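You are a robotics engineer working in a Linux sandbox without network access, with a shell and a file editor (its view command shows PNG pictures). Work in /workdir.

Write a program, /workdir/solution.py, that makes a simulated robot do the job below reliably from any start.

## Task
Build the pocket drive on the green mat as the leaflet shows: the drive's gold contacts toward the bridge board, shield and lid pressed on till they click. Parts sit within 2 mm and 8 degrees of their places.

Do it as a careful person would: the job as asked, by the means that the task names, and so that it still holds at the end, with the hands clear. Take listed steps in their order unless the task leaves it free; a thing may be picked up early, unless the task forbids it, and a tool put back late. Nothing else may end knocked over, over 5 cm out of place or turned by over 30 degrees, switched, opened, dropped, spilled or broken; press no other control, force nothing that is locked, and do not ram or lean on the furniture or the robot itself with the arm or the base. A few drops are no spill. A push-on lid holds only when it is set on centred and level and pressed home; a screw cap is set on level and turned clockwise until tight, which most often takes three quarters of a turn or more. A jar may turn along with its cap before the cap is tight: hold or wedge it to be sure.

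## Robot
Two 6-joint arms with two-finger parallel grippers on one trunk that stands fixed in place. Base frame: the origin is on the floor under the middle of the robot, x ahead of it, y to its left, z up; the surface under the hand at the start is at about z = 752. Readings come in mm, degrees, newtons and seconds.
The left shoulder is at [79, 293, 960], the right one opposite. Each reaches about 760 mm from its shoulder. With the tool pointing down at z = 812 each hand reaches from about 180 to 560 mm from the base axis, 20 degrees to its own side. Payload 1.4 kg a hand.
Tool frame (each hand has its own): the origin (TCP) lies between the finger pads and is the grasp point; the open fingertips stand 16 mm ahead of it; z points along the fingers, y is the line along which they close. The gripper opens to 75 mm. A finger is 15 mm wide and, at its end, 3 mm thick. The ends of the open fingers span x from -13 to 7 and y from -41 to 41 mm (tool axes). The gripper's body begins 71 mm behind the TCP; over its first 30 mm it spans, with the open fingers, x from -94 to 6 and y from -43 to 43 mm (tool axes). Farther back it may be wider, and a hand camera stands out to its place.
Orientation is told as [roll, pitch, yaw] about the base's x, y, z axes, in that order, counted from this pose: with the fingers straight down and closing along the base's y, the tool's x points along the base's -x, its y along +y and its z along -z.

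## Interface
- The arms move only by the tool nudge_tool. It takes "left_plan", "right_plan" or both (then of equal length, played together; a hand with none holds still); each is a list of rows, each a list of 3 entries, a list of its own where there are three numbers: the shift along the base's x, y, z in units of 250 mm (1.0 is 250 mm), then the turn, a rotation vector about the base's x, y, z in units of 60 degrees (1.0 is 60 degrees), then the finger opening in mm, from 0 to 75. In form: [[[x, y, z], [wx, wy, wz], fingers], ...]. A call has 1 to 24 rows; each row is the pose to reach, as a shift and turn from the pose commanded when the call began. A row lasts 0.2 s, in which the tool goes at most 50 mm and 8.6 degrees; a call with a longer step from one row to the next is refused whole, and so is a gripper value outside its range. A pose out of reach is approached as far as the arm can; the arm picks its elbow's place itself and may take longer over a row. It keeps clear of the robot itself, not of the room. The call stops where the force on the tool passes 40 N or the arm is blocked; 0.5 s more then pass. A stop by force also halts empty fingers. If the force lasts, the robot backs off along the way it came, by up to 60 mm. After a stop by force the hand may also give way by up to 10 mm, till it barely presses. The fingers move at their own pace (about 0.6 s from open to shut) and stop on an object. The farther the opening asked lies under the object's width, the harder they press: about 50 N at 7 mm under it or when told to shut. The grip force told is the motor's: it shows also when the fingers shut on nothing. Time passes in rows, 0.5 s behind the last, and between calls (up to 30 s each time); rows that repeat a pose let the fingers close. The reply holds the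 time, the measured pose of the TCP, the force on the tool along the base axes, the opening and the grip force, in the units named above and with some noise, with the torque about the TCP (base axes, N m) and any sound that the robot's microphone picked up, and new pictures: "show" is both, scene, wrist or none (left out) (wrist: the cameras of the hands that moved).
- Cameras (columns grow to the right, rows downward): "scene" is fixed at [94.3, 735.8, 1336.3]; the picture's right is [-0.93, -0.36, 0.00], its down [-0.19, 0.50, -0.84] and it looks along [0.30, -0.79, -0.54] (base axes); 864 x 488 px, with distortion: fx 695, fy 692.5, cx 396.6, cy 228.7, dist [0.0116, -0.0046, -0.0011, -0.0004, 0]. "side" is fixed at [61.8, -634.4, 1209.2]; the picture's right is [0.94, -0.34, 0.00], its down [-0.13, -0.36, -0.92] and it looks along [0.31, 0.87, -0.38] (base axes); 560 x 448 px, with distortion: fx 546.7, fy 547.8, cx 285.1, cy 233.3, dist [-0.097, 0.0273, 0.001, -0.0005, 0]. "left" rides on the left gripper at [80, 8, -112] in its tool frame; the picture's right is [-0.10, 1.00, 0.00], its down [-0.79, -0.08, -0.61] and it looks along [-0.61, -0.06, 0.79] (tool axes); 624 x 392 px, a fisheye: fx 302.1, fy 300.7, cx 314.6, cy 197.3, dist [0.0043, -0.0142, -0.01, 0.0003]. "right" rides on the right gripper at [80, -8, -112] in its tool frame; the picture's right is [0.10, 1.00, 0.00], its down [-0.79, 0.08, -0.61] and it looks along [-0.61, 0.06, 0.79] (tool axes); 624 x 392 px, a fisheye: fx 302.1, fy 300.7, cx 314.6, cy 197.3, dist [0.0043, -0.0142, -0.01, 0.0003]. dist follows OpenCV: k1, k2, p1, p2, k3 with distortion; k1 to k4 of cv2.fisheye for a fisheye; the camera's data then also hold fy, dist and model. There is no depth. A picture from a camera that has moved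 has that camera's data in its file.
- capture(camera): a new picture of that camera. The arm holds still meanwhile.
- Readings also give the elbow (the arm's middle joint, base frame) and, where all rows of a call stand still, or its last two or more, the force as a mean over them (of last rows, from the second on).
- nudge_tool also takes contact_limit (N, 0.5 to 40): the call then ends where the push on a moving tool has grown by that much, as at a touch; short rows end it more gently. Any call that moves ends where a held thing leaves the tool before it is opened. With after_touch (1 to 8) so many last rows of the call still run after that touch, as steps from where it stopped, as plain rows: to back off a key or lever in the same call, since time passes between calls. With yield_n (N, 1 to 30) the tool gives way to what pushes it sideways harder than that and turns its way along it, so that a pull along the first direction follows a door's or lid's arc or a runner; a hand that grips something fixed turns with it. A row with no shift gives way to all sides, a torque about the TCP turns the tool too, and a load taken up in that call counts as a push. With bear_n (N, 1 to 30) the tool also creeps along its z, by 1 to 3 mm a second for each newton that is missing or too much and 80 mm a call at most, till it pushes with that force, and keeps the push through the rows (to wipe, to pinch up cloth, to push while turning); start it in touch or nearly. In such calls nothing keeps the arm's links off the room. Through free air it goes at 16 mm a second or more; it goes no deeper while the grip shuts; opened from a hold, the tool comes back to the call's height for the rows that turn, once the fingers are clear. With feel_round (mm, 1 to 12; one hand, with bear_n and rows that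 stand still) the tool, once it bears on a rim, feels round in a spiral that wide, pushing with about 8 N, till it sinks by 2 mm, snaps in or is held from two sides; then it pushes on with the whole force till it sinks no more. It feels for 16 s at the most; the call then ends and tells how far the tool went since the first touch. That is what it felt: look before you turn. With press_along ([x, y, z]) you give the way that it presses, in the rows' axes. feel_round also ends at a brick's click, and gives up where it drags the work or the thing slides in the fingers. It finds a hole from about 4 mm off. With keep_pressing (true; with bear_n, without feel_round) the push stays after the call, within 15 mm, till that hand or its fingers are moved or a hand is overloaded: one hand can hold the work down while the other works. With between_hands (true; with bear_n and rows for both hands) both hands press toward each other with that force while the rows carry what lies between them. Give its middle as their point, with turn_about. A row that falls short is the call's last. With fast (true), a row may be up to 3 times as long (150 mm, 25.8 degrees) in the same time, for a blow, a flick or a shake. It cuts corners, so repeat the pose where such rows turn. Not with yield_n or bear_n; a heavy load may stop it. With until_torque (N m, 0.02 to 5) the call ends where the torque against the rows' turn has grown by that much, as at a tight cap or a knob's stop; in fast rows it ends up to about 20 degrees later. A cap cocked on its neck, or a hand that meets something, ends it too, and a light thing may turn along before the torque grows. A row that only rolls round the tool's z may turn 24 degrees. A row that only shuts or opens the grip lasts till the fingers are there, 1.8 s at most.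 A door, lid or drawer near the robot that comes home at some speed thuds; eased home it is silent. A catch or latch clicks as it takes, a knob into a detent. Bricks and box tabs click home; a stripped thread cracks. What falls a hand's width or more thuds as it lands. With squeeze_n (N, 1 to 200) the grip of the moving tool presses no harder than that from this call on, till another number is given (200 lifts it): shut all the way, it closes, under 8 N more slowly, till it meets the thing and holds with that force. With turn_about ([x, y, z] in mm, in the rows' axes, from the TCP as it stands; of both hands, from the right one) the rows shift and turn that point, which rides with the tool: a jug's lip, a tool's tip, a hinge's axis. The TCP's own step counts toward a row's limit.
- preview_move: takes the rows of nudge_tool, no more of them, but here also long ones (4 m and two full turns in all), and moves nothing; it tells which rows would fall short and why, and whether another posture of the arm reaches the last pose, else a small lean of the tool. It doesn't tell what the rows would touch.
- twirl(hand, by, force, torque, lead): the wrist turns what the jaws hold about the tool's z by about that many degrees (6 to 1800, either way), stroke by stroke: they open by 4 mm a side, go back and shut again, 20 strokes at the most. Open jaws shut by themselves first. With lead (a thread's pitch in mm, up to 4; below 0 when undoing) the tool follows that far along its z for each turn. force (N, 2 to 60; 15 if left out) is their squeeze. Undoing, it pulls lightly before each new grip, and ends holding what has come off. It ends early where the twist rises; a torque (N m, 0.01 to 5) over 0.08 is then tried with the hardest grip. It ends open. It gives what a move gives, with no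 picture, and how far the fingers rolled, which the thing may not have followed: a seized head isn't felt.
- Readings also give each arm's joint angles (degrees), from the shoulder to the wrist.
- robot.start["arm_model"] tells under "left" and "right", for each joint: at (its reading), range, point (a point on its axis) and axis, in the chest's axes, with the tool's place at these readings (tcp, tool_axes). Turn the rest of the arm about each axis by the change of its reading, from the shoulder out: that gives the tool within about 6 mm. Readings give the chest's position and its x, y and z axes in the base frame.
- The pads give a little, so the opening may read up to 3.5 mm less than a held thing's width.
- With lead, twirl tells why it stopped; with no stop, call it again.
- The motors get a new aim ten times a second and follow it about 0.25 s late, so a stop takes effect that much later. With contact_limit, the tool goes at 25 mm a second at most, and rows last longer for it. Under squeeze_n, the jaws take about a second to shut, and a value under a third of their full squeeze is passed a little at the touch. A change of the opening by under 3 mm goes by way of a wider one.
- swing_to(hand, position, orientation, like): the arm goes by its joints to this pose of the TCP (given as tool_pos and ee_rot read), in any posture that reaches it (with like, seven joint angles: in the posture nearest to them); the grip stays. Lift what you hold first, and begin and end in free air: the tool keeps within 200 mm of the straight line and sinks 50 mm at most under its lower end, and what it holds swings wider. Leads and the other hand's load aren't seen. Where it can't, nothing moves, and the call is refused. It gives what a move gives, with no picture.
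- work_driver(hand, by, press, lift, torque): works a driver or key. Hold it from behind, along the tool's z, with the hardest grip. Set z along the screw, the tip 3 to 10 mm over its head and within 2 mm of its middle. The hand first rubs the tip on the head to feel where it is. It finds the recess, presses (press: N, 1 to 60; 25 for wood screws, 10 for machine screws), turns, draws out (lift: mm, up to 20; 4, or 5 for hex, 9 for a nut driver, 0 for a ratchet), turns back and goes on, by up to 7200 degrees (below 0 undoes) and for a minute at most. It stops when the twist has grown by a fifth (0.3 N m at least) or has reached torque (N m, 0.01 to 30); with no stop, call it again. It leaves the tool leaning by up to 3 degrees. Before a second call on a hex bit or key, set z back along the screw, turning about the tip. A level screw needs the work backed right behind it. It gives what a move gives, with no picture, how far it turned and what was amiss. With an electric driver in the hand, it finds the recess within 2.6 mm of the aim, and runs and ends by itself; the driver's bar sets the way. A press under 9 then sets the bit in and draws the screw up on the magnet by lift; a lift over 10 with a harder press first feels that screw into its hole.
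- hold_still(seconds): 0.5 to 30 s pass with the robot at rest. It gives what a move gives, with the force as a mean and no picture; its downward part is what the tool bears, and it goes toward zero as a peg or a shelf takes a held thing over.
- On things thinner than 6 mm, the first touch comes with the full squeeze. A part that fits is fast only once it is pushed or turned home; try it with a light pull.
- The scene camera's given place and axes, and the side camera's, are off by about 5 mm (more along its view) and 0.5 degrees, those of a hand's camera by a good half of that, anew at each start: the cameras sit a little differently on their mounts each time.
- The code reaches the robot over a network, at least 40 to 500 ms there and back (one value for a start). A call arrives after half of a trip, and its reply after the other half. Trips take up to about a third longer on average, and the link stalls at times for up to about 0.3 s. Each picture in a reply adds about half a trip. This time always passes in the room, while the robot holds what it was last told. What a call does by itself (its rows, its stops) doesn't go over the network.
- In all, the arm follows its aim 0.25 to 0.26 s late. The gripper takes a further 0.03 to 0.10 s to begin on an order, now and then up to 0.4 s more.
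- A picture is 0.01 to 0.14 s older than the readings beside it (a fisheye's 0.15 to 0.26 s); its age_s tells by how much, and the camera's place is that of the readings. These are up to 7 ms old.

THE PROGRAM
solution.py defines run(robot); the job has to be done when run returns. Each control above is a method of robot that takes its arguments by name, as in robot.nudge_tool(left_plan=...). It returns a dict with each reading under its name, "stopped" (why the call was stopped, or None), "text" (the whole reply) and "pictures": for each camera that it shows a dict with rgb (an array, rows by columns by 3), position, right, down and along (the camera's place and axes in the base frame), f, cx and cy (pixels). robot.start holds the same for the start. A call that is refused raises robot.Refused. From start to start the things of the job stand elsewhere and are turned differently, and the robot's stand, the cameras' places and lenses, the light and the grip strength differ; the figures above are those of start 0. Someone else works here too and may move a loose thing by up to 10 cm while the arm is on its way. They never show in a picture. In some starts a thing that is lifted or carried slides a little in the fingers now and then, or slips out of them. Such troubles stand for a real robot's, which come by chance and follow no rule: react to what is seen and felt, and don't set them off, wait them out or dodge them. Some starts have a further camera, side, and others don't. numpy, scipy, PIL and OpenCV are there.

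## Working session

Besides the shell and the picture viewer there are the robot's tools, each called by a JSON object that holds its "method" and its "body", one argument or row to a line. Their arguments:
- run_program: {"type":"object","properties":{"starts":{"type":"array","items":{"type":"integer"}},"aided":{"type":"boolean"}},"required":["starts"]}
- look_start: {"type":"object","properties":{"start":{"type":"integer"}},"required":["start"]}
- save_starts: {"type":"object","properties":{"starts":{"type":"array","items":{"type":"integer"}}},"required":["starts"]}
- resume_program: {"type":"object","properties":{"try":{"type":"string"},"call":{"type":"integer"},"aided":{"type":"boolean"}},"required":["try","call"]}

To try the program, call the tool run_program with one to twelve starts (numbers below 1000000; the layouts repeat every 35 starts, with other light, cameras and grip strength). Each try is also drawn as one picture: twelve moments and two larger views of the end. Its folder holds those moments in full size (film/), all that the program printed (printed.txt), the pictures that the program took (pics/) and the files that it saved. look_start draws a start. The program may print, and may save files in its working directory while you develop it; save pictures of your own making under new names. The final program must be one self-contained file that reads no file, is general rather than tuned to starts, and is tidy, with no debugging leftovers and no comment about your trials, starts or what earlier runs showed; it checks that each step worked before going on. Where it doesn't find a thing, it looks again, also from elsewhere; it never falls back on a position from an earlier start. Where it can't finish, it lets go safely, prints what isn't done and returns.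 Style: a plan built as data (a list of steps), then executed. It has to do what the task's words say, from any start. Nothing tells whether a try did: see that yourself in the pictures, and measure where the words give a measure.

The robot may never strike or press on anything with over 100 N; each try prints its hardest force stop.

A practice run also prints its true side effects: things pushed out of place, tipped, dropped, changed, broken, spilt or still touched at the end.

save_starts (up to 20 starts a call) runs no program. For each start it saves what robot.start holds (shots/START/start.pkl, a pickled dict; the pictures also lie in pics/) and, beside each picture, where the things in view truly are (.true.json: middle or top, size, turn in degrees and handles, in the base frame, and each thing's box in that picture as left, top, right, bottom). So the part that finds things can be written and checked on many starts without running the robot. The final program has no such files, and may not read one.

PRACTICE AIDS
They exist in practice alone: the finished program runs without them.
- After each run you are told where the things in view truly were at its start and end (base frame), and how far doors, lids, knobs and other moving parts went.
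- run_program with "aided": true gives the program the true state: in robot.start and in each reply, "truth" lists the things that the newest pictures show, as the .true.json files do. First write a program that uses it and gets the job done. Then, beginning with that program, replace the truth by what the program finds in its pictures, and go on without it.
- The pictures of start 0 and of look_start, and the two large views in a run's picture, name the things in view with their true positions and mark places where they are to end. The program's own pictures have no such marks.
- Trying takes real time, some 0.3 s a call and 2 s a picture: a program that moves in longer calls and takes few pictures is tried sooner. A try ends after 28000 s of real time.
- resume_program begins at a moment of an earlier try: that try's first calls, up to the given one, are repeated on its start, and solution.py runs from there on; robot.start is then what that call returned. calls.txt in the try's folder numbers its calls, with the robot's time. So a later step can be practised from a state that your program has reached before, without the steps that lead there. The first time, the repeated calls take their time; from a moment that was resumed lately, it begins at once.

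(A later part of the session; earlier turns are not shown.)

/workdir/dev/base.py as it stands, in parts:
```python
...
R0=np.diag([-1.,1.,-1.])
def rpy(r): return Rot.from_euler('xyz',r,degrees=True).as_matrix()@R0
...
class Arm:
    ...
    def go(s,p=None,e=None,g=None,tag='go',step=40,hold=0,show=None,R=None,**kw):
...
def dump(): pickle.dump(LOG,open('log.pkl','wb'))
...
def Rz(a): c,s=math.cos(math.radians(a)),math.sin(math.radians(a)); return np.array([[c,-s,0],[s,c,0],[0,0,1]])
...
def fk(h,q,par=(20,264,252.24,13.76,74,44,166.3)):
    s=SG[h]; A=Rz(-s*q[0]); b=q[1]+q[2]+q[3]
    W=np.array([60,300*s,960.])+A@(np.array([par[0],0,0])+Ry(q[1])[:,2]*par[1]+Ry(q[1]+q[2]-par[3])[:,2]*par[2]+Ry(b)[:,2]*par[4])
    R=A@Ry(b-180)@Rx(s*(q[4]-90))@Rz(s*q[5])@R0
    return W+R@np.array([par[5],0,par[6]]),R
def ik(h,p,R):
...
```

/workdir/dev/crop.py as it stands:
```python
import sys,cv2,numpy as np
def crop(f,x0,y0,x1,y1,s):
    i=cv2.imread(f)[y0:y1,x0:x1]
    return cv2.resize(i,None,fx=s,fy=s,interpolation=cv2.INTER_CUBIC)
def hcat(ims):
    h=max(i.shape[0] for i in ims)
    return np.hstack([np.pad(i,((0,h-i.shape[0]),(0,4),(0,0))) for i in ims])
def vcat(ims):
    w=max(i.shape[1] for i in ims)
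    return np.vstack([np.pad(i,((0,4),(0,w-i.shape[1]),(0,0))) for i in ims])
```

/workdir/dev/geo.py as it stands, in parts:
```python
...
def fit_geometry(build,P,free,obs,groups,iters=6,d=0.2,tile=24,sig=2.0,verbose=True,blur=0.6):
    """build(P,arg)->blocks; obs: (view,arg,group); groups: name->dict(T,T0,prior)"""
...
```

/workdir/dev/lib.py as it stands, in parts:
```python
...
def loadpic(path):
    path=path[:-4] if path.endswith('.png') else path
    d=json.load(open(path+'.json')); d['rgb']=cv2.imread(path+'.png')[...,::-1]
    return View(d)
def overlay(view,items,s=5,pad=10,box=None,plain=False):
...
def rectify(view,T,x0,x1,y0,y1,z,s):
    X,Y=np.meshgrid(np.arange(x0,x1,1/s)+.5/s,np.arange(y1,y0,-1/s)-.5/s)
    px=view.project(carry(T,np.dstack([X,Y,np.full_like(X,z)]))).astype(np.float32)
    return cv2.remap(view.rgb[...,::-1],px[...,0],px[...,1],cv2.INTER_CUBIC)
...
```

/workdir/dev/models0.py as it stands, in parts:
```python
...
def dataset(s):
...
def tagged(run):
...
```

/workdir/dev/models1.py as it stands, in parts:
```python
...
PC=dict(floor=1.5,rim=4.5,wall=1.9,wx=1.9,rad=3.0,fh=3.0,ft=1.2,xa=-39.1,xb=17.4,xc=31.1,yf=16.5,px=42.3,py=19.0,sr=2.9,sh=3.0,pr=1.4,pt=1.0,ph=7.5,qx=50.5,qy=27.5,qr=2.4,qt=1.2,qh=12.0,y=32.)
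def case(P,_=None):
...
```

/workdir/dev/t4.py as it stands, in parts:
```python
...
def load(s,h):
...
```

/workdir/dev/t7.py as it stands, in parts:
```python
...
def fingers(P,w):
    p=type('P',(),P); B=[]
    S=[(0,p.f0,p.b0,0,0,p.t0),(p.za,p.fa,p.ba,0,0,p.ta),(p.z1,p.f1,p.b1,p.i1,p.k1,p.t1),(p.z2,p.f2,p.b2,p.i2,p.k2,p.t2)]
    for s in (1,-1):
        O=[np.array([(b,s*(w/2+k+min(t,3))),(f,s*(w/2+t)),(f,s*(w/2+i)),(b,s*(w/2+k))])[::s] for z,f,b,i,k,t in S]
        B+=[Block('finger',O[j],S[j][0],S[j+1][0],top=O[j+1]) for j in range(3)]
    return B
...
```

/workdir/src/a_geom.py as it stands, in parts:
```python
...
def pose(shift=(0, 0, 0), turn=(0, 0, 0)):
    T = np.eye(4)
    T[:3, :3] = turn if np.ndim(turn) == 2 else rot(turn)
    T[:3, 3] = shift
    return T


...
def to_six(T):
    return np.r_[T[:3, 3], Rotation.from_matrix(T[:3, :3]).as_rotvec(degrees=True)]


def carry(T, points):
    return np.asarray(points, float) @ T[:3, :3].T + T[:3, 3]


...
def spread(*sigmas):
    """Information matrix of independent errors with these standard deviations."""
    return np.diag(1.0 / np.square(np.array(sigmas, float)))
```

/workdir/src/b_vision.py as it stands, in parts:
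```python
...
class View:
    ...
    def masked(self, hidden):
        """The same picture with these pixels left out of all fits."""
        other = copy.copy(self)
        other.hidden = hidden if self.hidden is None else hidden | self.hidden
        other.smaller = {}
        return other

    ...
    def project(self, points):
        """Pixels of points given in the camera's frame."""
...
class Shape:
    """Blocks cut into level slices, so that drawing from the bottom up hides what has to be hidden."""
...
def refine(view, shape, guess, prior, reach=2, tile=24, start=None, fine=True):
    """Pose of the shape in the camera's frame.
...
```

View /workdir/view/s1.png

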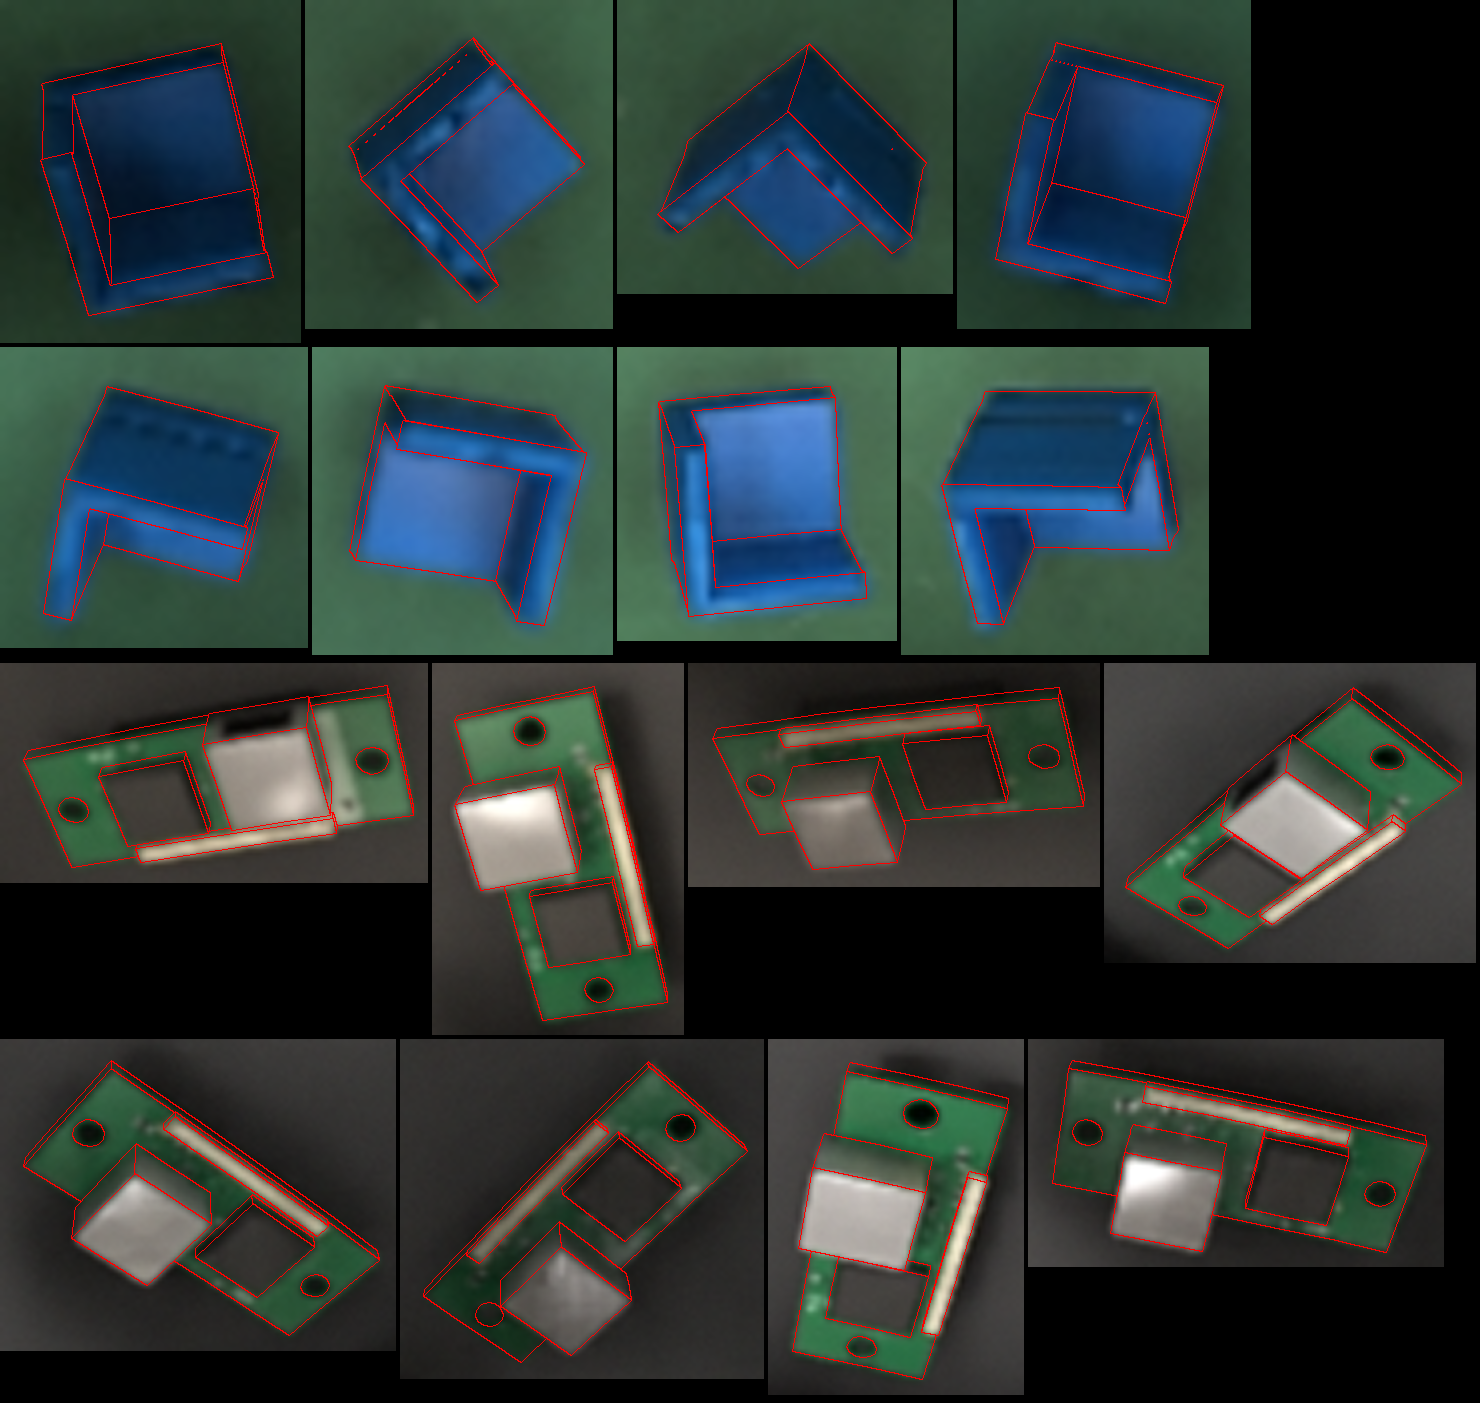

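```bash
cd /workdir/dev && cat > t10.py <<'E'
from models1 import *
sh=Shape(case(PC)); obs=[]; groups={}
for s in (0,14,19,31):
    R=pickle.load(open(f'fit_{s}.pkl','rb')); D=dataset(s); n=0
    for h,v,l in D:
        r=[r for r in R if np.allclose(r['told'],v.told)]
        if not r: continue
        r=r[0]
        if r['misfit']>.36 or r['seen']<.85 or norm(r['T'][:3,3])>205: continue
        n+=1
        if n%int(sys.argv[1]): continue
        k=len(obs); obs.append((v,None,k)); groups[k]=dict(T=r['T'],T0=r['T'],prior=spread(10,10,5,2.5,2.5,6))
    print(s,n)
P=fit_geometry(case,PC,list(PC),obs,groups,iters=8)
pickle.dump((P,obs,groups),open('case.pkl','wb'))
E
time python t10.py 2
```

```text
0 30
14 1
19 32
31 29
0 misfit 0.287 step 0.92
7 misfit 0.260 step 0.08
floor=1.27±0.02 rim=4.86±0.01 wall=1.77±0.01 wx=1.80±0.01 rad=3.18±0.01 fh=3.19±0.02 ft=0.74±0.02 xa=-38.76±0.02 xb=16.88±0.02 xc=31.18±0.02 yf=15.83±0.01 px=42.34±0.02 py=19.46±0.02 sr=2.71±0.02 sh=3.20±0.04 pr=1.18±0.03 pt=1.35±0.03 ph=7.23±0.08 qx=50.69±0.02 qy=27.74±0.02 qr=2.15±0.02 qt=1.50±0.02 qh=10.46±0.04 y=31.99±0.01
real	5m39.642s
user	5m35.590s
sys	0m2.631s
```

```bash
cd /workdir/dev && cat > t11.py <<'E'
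from models1 import *
P,obs,groups=pickle.load(open('case.pkl','rb'))
out=[]
for z in (3.2,):
    acc=0;n=0
    for v,_,k in obs:
        im=rectify(v,groups[k]['T'],-58,58,-35,35,z,8).astype(float); 
        if im.mean()>170: continue
        acc=acc+im/im.mean(); n+=1
    a=acc/n; a=(a-a.min())/(a.max()-a.min())*255; out.append(a.astype(np.uint8))
sh=Shape(case(P))
sel=sorted([o for o in obs if o[0].rgb.mean()<140],key=lambda o:norm(carry(groups[o[2]]['T'],[45,0,0])))[:40:5]
ims=[]
for v,_,k in sel[:6]:
    c=v.project(carry(groups[k]['T'],[45,22 if len(ims)%2 else -22,5])).astype(int)
    b=(c[0]-28,c[1]-28,c[0]+28,c[1]+28)
    if min(b)<0: continue
    ims.append(vcat([overlay(v,[(sh,groups[k]['T'])],5,box=b,plain=p) for p in (True,False)]))
cv2.imwrite('../view/s1.png',vcat([hcat(out),hcat(ims)]))
E
python t11.py
```

```text
(no output)
```

View /workdir/view/s1.png

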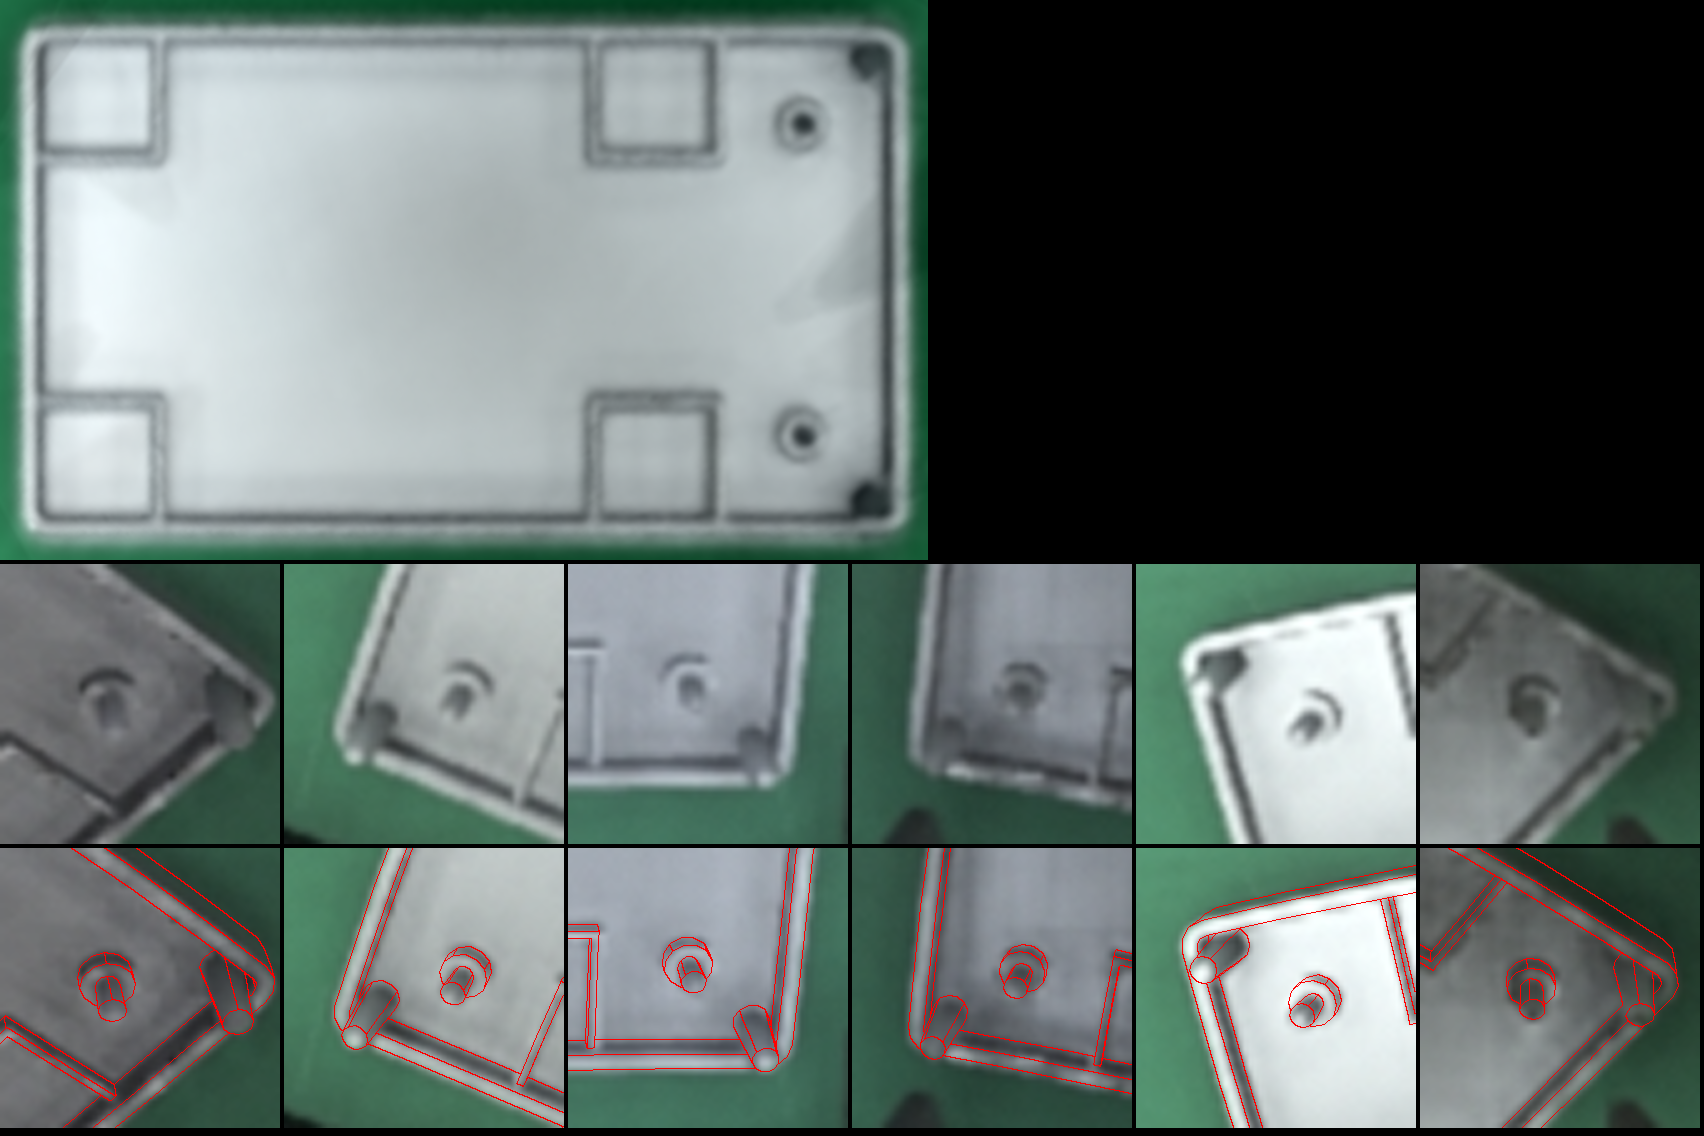

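```bash
cd /workdir/dev && cat > t12.py <<'E'
from t7 import *
from base import fk,ik
log=pickle.load(open('/workdir/runs/008_start15/log.pkl','rb'))
fs=sorted(glob.glob('/workdir/runs/008_start15/pics/*_right.png'))[1:]
ls=[l for l in log if 'right' in l['rep'].get('pictures',{}) and l['tag']!='start']
P=pickle.load(open('finger.pkl','rb')); print({k:round(v,1) for k,v in P.items()})
ims=[]
for f,l in zip(fs,ls):
    v=loadpic(f); r=l['rep']; G=pose(r['left_tool_pos'],rpy(r['left_ee_rot']))@pose((0,0,16),R0); T=inv(v.told)@G
    print(r['left_gripper_width'],T[:3,3],inv(T)[:3,3])
    if l['tag']=='side': im=rectify(v,T@pose((0,np.sign(inv(T)[1,3])*9,0),(90,0,0)),-30,45,-15,45,0,10)
    elif l['tag']=='front': im=rectify(v,T@pose((-6,0,0),(0,0,90))@pose((0,0,0),(90,0,0)),-37,38,-15,45,0,10)
    elif l['tag']=='under': im=rectify(v,T,-30,45,-30,30,0,10)
    else: continue
    im=(255*(im/255.)**.7).astype(np.uint8); im[::50,::5]=(0,0,255); im[::5,::50]=(0,0,255); ims.append(im)
cv2.imwrite('../view/s1.png',vcat([hcat(ims[:2]),hcat(ims[2:])]))
E
python t12.py
```

```text
{'f0': -5, 'b0': np.float64(4.2), 't0': np.float64(3.5), 'za': 1.5, 'ta': np.float64(2.5), 'fa': np.float64(-8.0), 'ba': np.float64(6.1), 'z1': np.float64(24.7), 'f1': np.float64(-6.2), 'b1': np.float64(25.2), 't1': np.float64(7.7), 'i1': np.float64(0.8), 'z2': 60, 'f2': np.float64(-6.3), 'b2': np.float64(49.3), 't2': np.float64(22.3), 'i2': 1.0, 'k1': np.float64(0.4), 'k2': 0.0}
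14.4 [ -5.42 -20.39  69.99] [-1.62 73.    3.4 ]
14.4 [ -8.51 -19.67  70.72] [-73.88  -0.35  -1.22]
14.4 [ -7.63 -16.09  66.71] [-24.15  20.54 -61.34]
14.4 [ -6.04 -20.77  69.1 ] [-50.58  48.83  17.31]
```

View /workdir/view/s1.png

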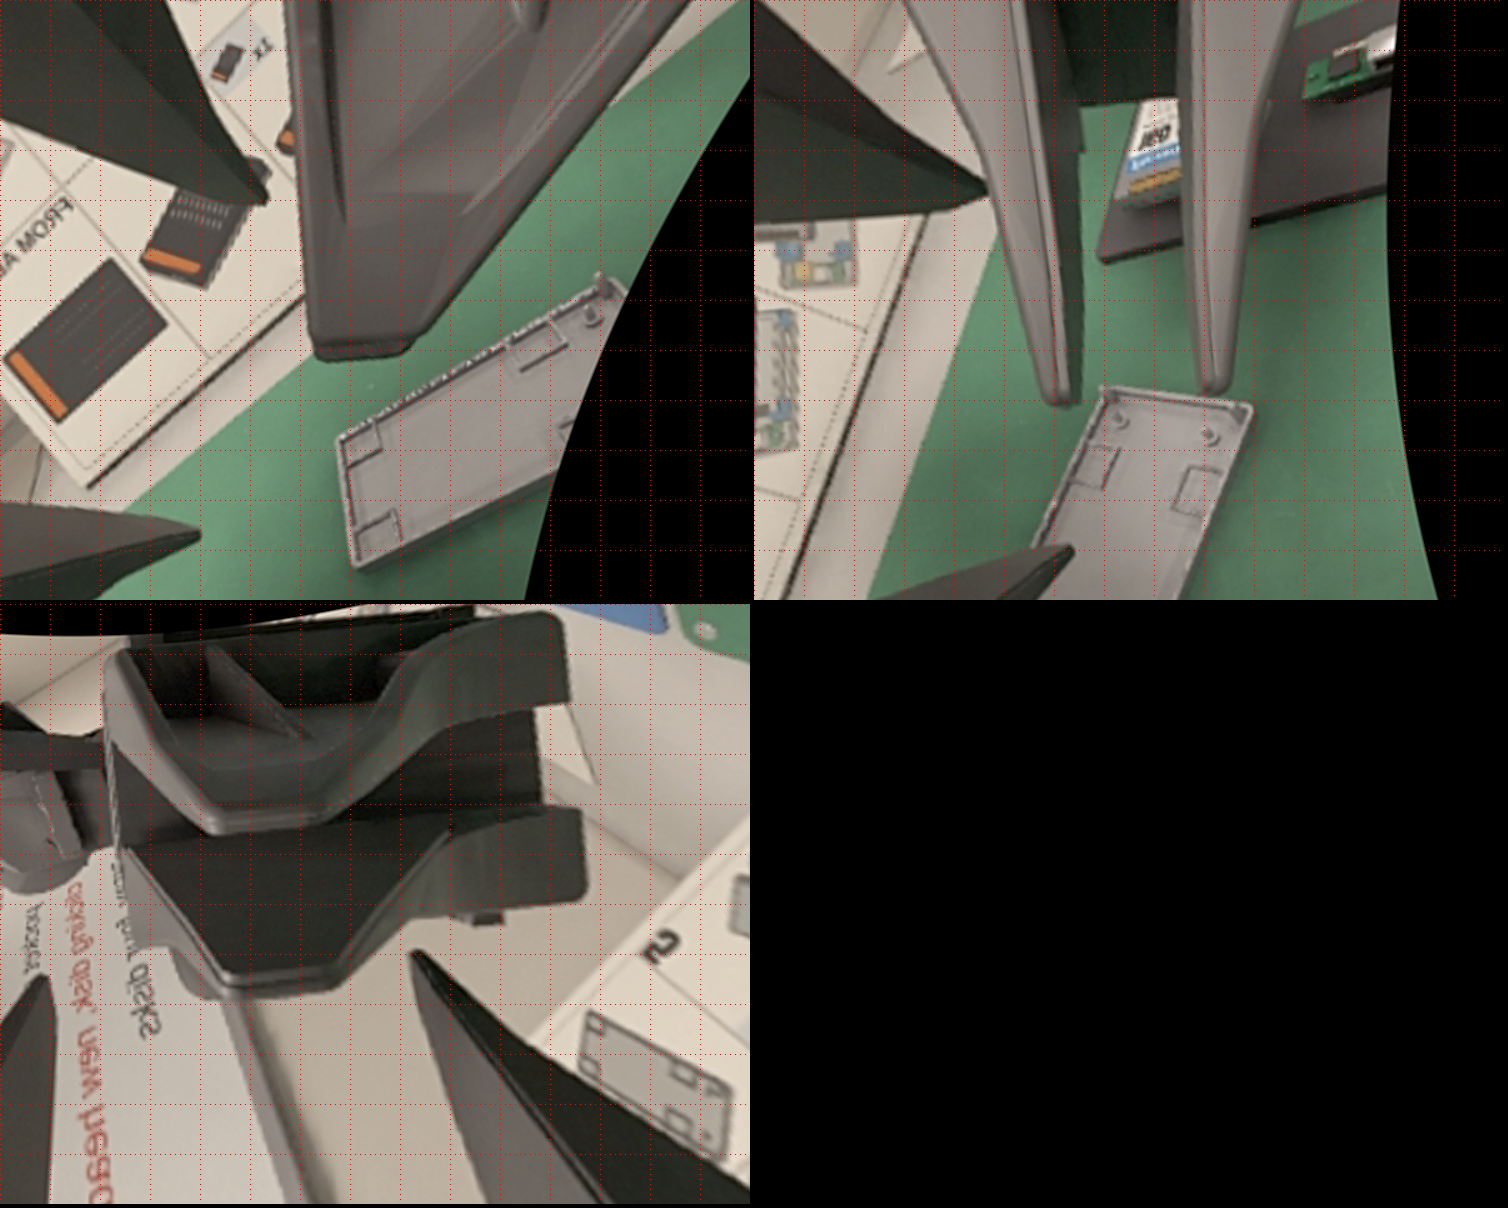

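```bash
cd /workdir/dev && cat > t13.py <<'E'
from lib import *
from collections import Counter
names=Counter(); 
def truths(s):
    out={}
    for f in glob.glob(f'/workdir/shots/{s}/pics/*.true.json'):
        d=json.load(open(f)); d=d if isinstance(d,list) else d.get('things',d)
        for t in d: out[(t['name'],tuple(t['centre']))]=t
    return list(out.values())
if __name__=='__main__':
  for s in range(35):
    T=truths(s); st=pickle.load(open(f'/workdir/shots/{s}/start.pkl','rb'))
    names.update({t['name'] for t in T})
    d=lambda t:min(np.hypot(t['centre'][0]-60,t['centre'][1]-y) for y in (300,-300))
    g=lambda n:[t for t in T if t['name']==n]
    bb=g('burnt board'); 
    print(s,st['chest position'][2],'|',' '.join('%s %s'%(k,','.join('%d'%d(t) for t in g(n))) for k,n in (('C','lower case half'),('L','ribbed case lid'),('D','small bare drive'),('G','green bridge board'),('S','brass chip shield'),('B','blue corner bumper'))),'| burnt',[(t['centre'][:2],t['yaw']) for t in bb])
  print(names)
E
python t13.py
```

```text
0 960.0 | C 437 L 470 D 285 G 216 S 168 B 454,402,348,370 | burnt [([450.0, -230.0], -90.0)]
1 960.1 | C 329 L 508 D 498 G 434 S 389 B 419,383,382,532 | burnt [([550.0, -380.0], -90.0)]
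2 960.1 | C 358 L 488 D 359 G 301 S 262 B 359,441,505,301 | burnt [([450.0, -280.0], -90.0)]
3 960.0 | C 532 L 298 D 403 G 343 S 303 B 466,261,369,441 | burnt [([500.0, -280.0], -90.0)]
4 960.1 | C 604 L 496 D 490 G 424 S 376 B 388,437,453,359 | burnt []
5 960.0 | C 561 L 391 D 505 G 440 S 394 B 392,471,536,449 | burnt []
6 959.9 | C 517 L 396 D 480 G 412 S 364 B 599,353,353,266 | burnt []
7 960.1 | C 446 L 354 D 391 G 326 S 280 B 475,195,285,408 | burnt [([450.0, -280.0], -90.0)]
8 959.9 | C 380 L 581 D 580 G 513 S 464 B 491,497,455,422 | burnt []
9 959.9 | C 593 L 540 D 474 G 407 S 359 B 599,441,367,399 | burnt [([600.0, -280.0], -90.0)]
10 960.1 | C 574 L 380 D 440 G 390 S 357 B 275,468,349,532 | burnt []
11 959.8 | C 564 L 567 D 447 G 378 S 328 B 442,398,457,396 | burnt []
12 960.0 | C 443 L 612 D 485 G 420 S 375 B 281,331,310,620 | burnt []
13 960.0 | C 579 L 506 D 530 G 462 S 413 B 321,406,468,337 | burnt []
14 960.0 | C 417 L 507 D 436 G 367 S 317 B 199,312,411,226 | burnt [([500.0, -230.0], -90.0)]
15 960.0 | C 513 L 366 D 438 G 370 S 323 B 334,349,340,290 | burnt [([500.0, -280.0], -90.0)]
16 960.1 | C 536 L 401 D 553 G 486 S 440 B 456,409,368,423 | burnt []
17 959.9 | C 598 L 418 D 573 G 506 S 459 B 324,504,387,436 | burnt []
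18 960.1 | C 472 L 382 D 500 G 434 S 388 B 575,285,549,556 | burnt []
19 959.9 | C 426 L 561 D 493 G 435 S 394 B 620,378,371,480 | burnt []
20 960.0 | C 202 L 347 D 481 G 435 S 405 B 337,447,257,373 | burnt [([450.0, -430.0], -90.0)]
21 960.0 | C 580 L 507 D 568 G 498 S 448 B 491,505,439,461 | burnt []
22 960.0 | C 566 L 431 D 426 G 364 S 321 B 502,316,527,570 | burnt []
23 960.0 | C 416 L 328 D 446 G 392 S 356 B 478,271,360,324 | burnt []
24 960.1 | C 380 L 485 D 471 G 401 S 351 B 294,470,339,423 | burnt []
25 960.0 | C 515 L 502 D 532 G 463 S 412 B 390,323,390,365 | burnt [([550.0, -280.0], -90.0)]
26 959.9 | C 584 L 355 D 470 G 406 S 360 B 389,415,344,561 | burnt []
27 959.8 | C 435 L 409 D 619 G 580 S 530 B 483,505,488,425 | burnt []
28 960.0 | C 337 L 403 D 487 G 418 S 370 B 380,518,287,449 | burnt []
29 960.0 | C 423 L 544 D 458 G 389 S 339 B 271,394,405,408 | burnt []
30 960.0 | C 476 L 347 D 295 G 238 S 201 B 531,371,427,419 | burnt []
31 960.1 | C 344 L 436 D 457 G 399 S 359 B 313,444,312,489 | burnt []
32 960.0 | C 473 L 474 D 399 G 333 S 286 B 375,305,304,477 | burnt [([500.0, -280.0], -90.0)]
33 960.0 | C 561 L 383 D 489 G 424 S 378 B 468,398,234,444 | burnt []
34 960.0 | C 432 L 408 D 308 G 240 S 192 B 230,313,326,310 | burnt [([450.0, -230.0], -90.0)]
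Counter({'brass chip shield': 35, 'blue corner bumper': 35, 'head stack': 35, 'small bare drive': 35, 'lower case half': 35, 'donor board': 35, 'green bridge board': 35, 'parts board': 35, 'ribbed case lid': 35, 'board rest': 34, 'blue magnet yoke': 23, 'silver magnet yoke': 17, 'brass thumb screw': 13, 'burnt board': 12, 'screw rest': 8, 'white air filter': 7, 'scrap tray': 3, 'clear service cover': 1})
```

```bash
cd /workdir/dev && cat > t14.py <<'E'
from t13 import *
ims=[]
for s in map(int,sys.argv[1:]):
    row=[]
    for c in ('scene','right'):
        v=loadpic(glob.glob(f'/workdir/shots/{s}/pics/*_{c}.png')[0])
        im=np.ascontiguousarray(rectify(v,inv(v.told),150,850,-400,450,752,.55))
        for y in (300,-300): 
            for r in (490,): cv2.circle(im,(int((60-150)*.55),int((450-y)*.55)),int(r*.55),(0,0,255),1)
        for x in range(200,850,100): cv2.line(im,(int((x-150)*.55),0),(int((x-150)*.55),10),(0,255,255),1)
        cv2.putText(im,str(s),(5,30),0,.8,(0,255,255),2); row.append(im)
    ims.append(hcat(row))
cv2.imwrite('../view/s1.png',vcat([hcat(ims[i:i+2]) for i in range(0,len(ims),2)]))
E
python t14.py 12 19 27 4 9 17
```

```text
(no output)
```

View /workdir/view/s1.png

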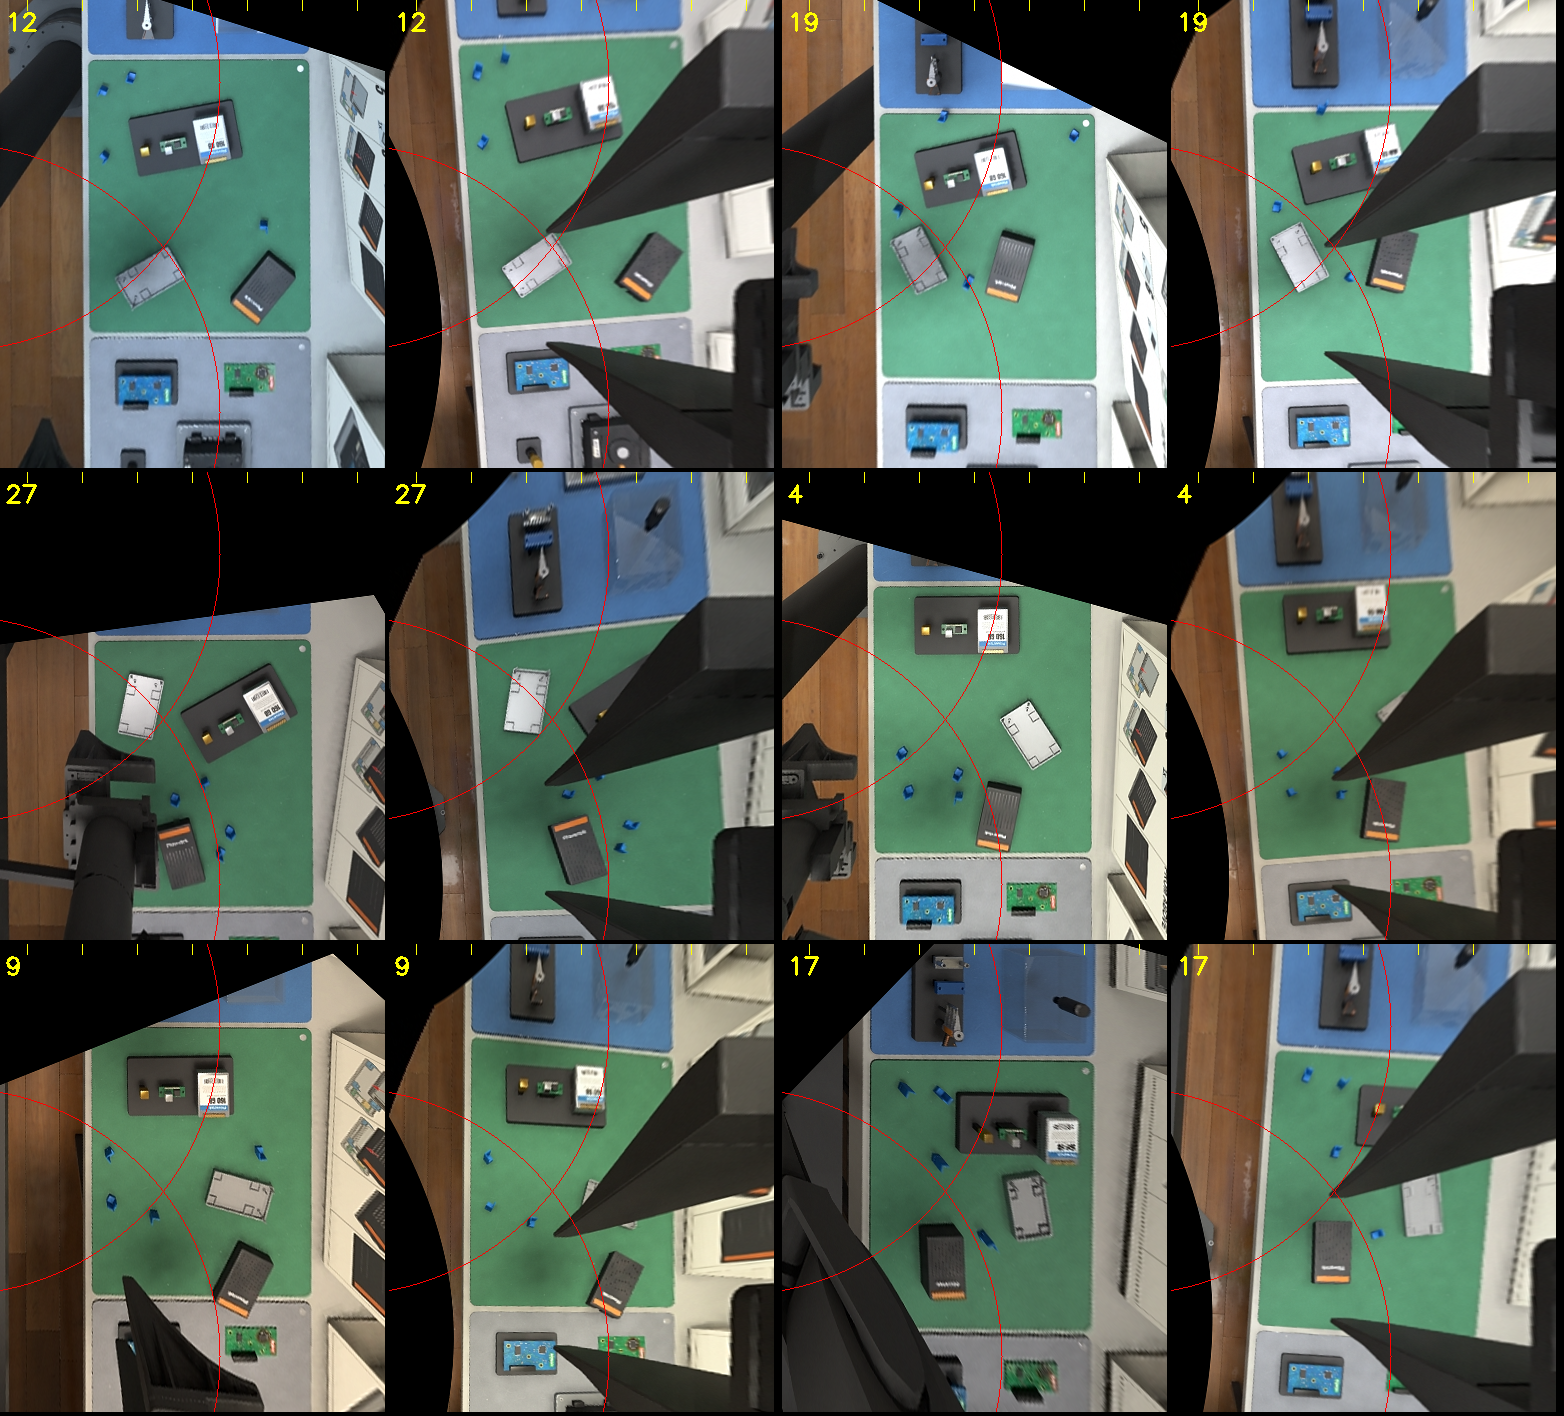

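```bash
cd /workdir/dev && (timeout 500 python t4.py cb > /tmp/a.txt 2>&1 &) ; cat > t15.py <<'E'
from t7 import *
FP2=dict(f0=-5.3,b0=4.8,t0=1.9,za=1.0,ta=2.6,fa=-5.9,ba=6.0,z1=23.5,f1=-6.5,b1=24,t1=7.5,i1=0.0,z2=58,f2=-6.5,b2=49,t2=22,i2=0.0,k1=0.0,k2=0.0)
obs=[];groups={}
for run in ('006_start7','006_start15','006_start32'):
    for h,v,l in tagged(run):
        if l['tag']!='fing': continue
        r=l['rep']; G=pose(r[h+'_tool_pos'],rpy(r[h+'_ee_rot']))@pose((0,0,16),R0)
        m=np.zeros((v.height,v.width),bool); m[232:]=True
        w=r[h+'_gripper_width']; v=v.masked(m)
        if (run,h) not in groups: groups[run,h]=dict(T0=inv(v.told)@G,prior=spread(4,4,4,.3,.3,.3))
        gr=groups[run,h]
        if abs(w-35)<2: gr['T']=refine(v,Shape(fingers(FP2,w)),gr['T0'],gr['prior'],reach=16,fine=False).T
        if w>5 and abs(w-55)>3: obs.append((v,round(w,1),(run,h)))
P=fit_geometry(fingers,FP2,['t0','ta','z1','f1','b1','t1','i1','f2','b2','t2','k1','ba','i2'],obs,groups,iters=8,blur=0.8,sig=2)
for k,g in groups.items(): print(k,to_six(inv(g['T0'])@g['T']),inv(g['T'])[:3,3])
pickle.dump(P,open('finger.pkl','wb'))
cv2.imwrite('../view/s1.png',vcat([hcat([overlay(v,[(Shape(fingers(P,w)),groups[g]['T'])],4,box=(205,135,420,240)) for v,w,g in (obs[i],obs[i+3])]) for i in (8,12)]))
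E
time python t15.py; cat /tmp/a.txt
```

```text
0 misfit 0.356 step 0.80
7 misfit 0.263 step 0.28
t0=2.12±0.28 ta=2.70±0.02 z1=25.14±0.03 f1=-4.98±0.03 b1=26.14±0.07 t1=7.60±0.02 i1=0.59±0.03 f2=-5.83±0.05 b2=49.05±0.31 t2=20.91±0.04 k1=0.28±0.02 ba=6.93±0.06 i2=2.29±0.05
('006_start7', 'right') [-4.16 -3.53  2.13 -0.44  1.02 -0.27] [-78.79  -5.65 124.32]
('006_start7', 'left') [-3.75 -3.48  2.55  0.15  1.01 -0.22] [-79.22  10.25 124.43]
('006_start15', 'right') [-5.76  1.05  0.12 -0.03  1.13 -0.12] [-77.87  -9.46 126.21]
('006_start15', 'left') [-1.96  0.74  0.51  0.07  0.69 -0.21] [-80.03   5.94 126.64]
('006_start32', 'right') [-1.65  0.17  3.12 -0.62  0.66 -0.03] [-79.9   -8.   124.04]
('006_start32', 'left') [ 3.02  1.48  2.25 -0.46  0.79 -0.35] [-85.74   6.2  124.9 ]
cb
0 r 26 mad [0.72 0.43 0.44 0.27 0.2  0.15] off [-0.07 -3.51  2.28 -3.26 -1.27 -1.46] mnt [ 4.05 -4.16 -0.37  0.31  0.19 -0.01] c [ 0.2  -0.02  0.37  2.06  0.16] b [0.09 0.06 0.03 0.06 0.08 0.06]
0 l 25 mad [0.49 0.39 0.59 0.26 0.34 0.1 ] off [ 0.4  -0.09  0.63 -1.38  0.81 -0.26] mnt [-2.72  1.18 -1.22 -0.08 -0.05  0.07] c [ 0.01  0.03  0.38 -0.13  0.16] b [ 0.12  0.02  0.    0.04 -0.02  0.04]
14 r 11 mad [0.22 0.83 0.3  0.11 0.31 0.12] off [ 0.07  1.8   0.97  0.35  0.01 -3.35] mnt [-0.98  0.84 -7.36  0.09 -0.07 -0.05] c [-0.04 -0.35  0.52 -0.66  0.26] b [ 0.35 -0.01  0.05  0.11  0.17  0.08]
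14 l 10 mad [1.01 0.22 0.45 0.29 0.36 0.09] off [-2.65  7.43 -6.43  6.54  0.83  0.61] mnt [ 2.22 -0.19 -1.82 -0.23 -0.24 -0.34] c [-0.41  0.57 -0.01 -4.13  0.45] b [-0.1   0.06  0.17  0.13 -0.15 -0.  ]
19 r 26 mad [1.05 0.35 0.4  0.3  0.17 0.16] off [ 0.05 -1.12  0.99 -1.1   0.95  1.71] mnt [-0.36 -1.07 -3.33 -0.02 -0.13 -0.04] c [ 0.07  0.07  0.13  0.85 -0.53] b [0.09 0.04 0.02 0.04 0.12 0.07]
19 l 25 mad [0.38 0.73 0.49 0.21 0.26 0.1 ] off [-0.78  1.34  0.23  0.44 -0.25  1.41] mnt [-1.79  1.85 -1.61 -0.33 -0.06 -0.  ] c [-0.04 -0.1   0.78 -1.22  0.6 ] b [0.08 0.06 0.04 0.05 0.06 0.02]
31 r 26 mad [0.32 0.66 0.6  0.3  0.38 0.13] off [ 1.    0.19  1.04 -1.96  2.51 -1.9 ] mnt [ 0.16  1.71 -7.21  0.07 -0.01 -0.05] c [ 0.01 -0.    0.5  -1.24  0.06] b [ 0.01  0.04 -0.01  0.02 -0.01  0.04]
31 l 20 mad [0.43 0.43 0.49 0.24 0.36 0.09] off [ 1.21 -3.06  2.14 -4.21  0.96  0.9 ] mnt [-2.31 -1.43  7.84 -0.06  0.34  0.36] c [ 0.13  0.18  0.52  2.5  -0.42] b [ 0.08  0.02 -0.02  0.01  0.1   0.05]
real	1m30.620s
user	1m29.017s
sys	0m0.893s
```

View /workdir/view/s1.png

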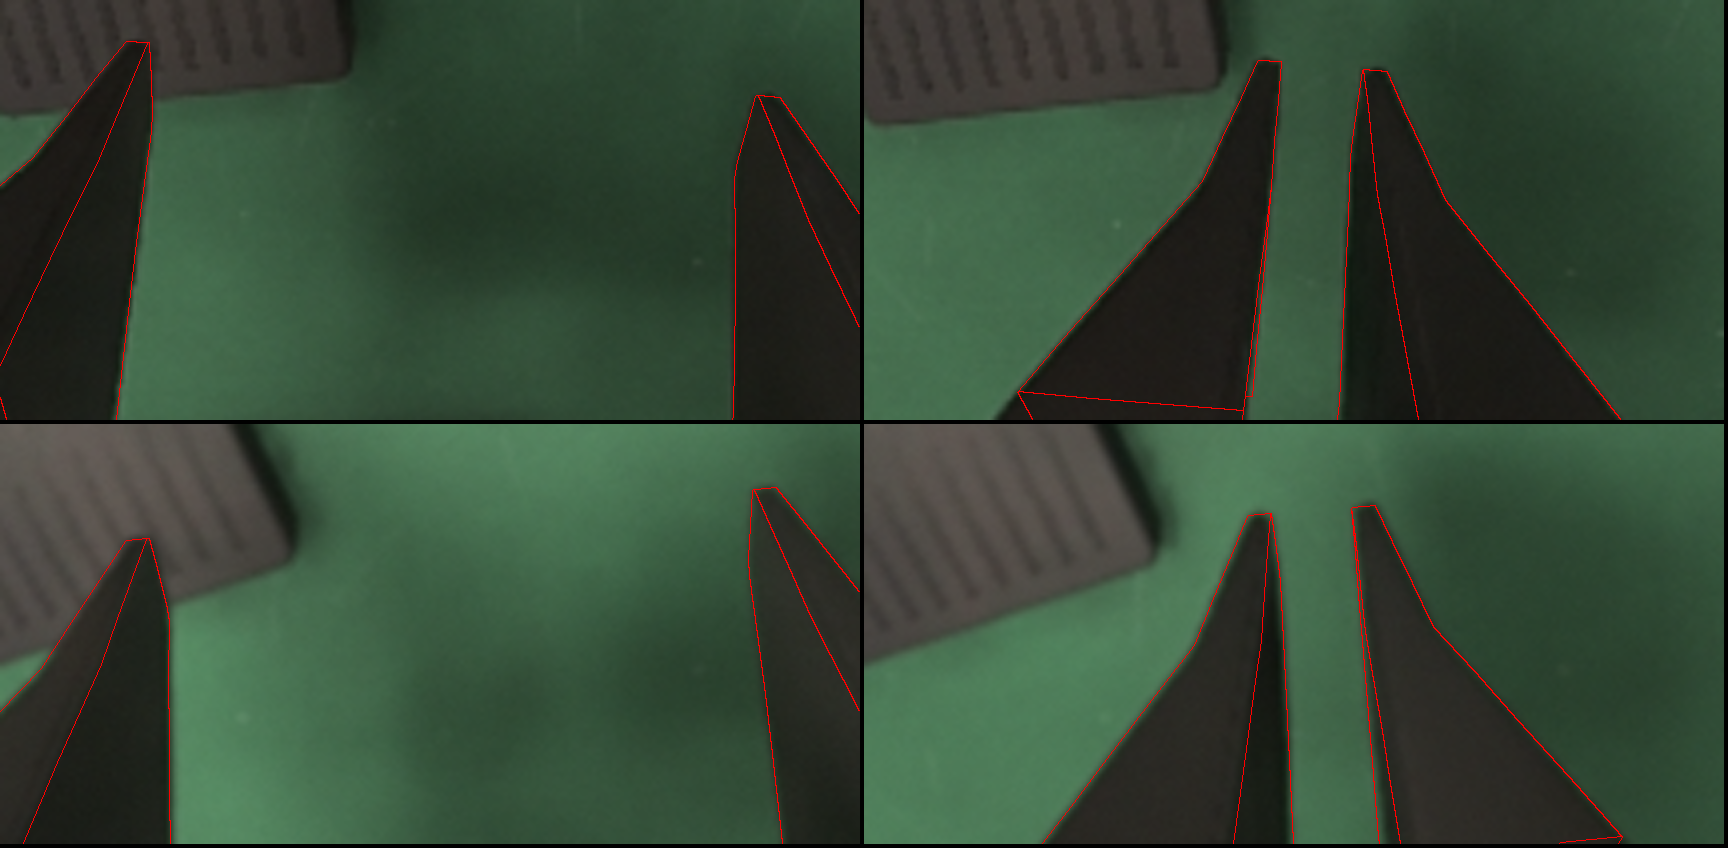

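```bash
cd /workdir/dev && sed -i 's/prior=spread(4,4,4,.3,.3,.3)/prior=spread(4,4,4,.1,.01,.1)/' t15.py && (python t15.py > /tmp/f.txt 2>&1 &) ; cat > e5.py <<'E'
def play(a,P,hold=0,**kw):
    rows=[[list((pp-a.p)/250),list(Rot.from_matrix(RR@a.R.T).as_rotvec(degrees=True)/60),a.g] for pp,RR in P]
    rep=a.r.nudge_tool(**{a.h+'_plan':rows+[rows[-1]]*hold},**kw); a.p,a.R=P[-1]; return rep
def run(robot):
    rng=np.random.default_rng(1)
    L=Arm(robot,'left'); R=Arm(robot,'right')
    L.go([300,380,965]); R.go([300,-380,965]); out=[]
    for a,p0,yaw in ((L,[380,40,820],-60),(L,[330,200,820],50),(R,[400,-20,820],80)):
        a.go([330,SG[a.h]*150,900],[0,0,0]); a.go(p0,[0,0,yaw]); R0_=a.R
        for mode,wind,n in (('plain',0,4),('w1.2 n3',1.2,3),('w1.2 n8',1.2,8),('w2.5 n4',2.5,4),('w0.7 n3',.7,3)):
            E=[]
            for k in range(7):
                p=np.array(p0)+np.r_[rng.uniform(-1.5,1.5,2),0]; Rr=Rz(rng.uniform(-1,1))@R0_
                up=np.array([0,0,12.]); sg=np.sign(ik(a.h,p+up,Rr)-ik(a.h,p,Rr)); sg[[0,4,5]]=1
                if k==0: sg0=sg
                P=[fk(a.h,ik(a.h,p+up*(1-t),Rr)+sg0*wind*max(0,1-t/.67)) for t in np.linspace(0,1,n+1)]
                rep=play(a,[P[0]]*2+P[1:])
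                E.append(np.r_[np.array(rep[a.h+'_tool_pos'])-p,Rot.from_matrix(rpy(rep[a.h+'_ee_rot'])@Rr.T).as_rotvec(degrees=True)])
            E=np.array(E); out.append(f'{a.h} {mode:8s} mean {E.mean(0).round(2)} sd {E[:,:].std(0).round(2)} {sg0}')
        if p0[1]==200: a.go([330,150,900],[0,0,0]); a.go([300,380,965])
    open('out.txt','w').write('\n'.join(out)+'\n')
E
cat base.py e5.py > ../solution.py
```

```text
(no output)
```

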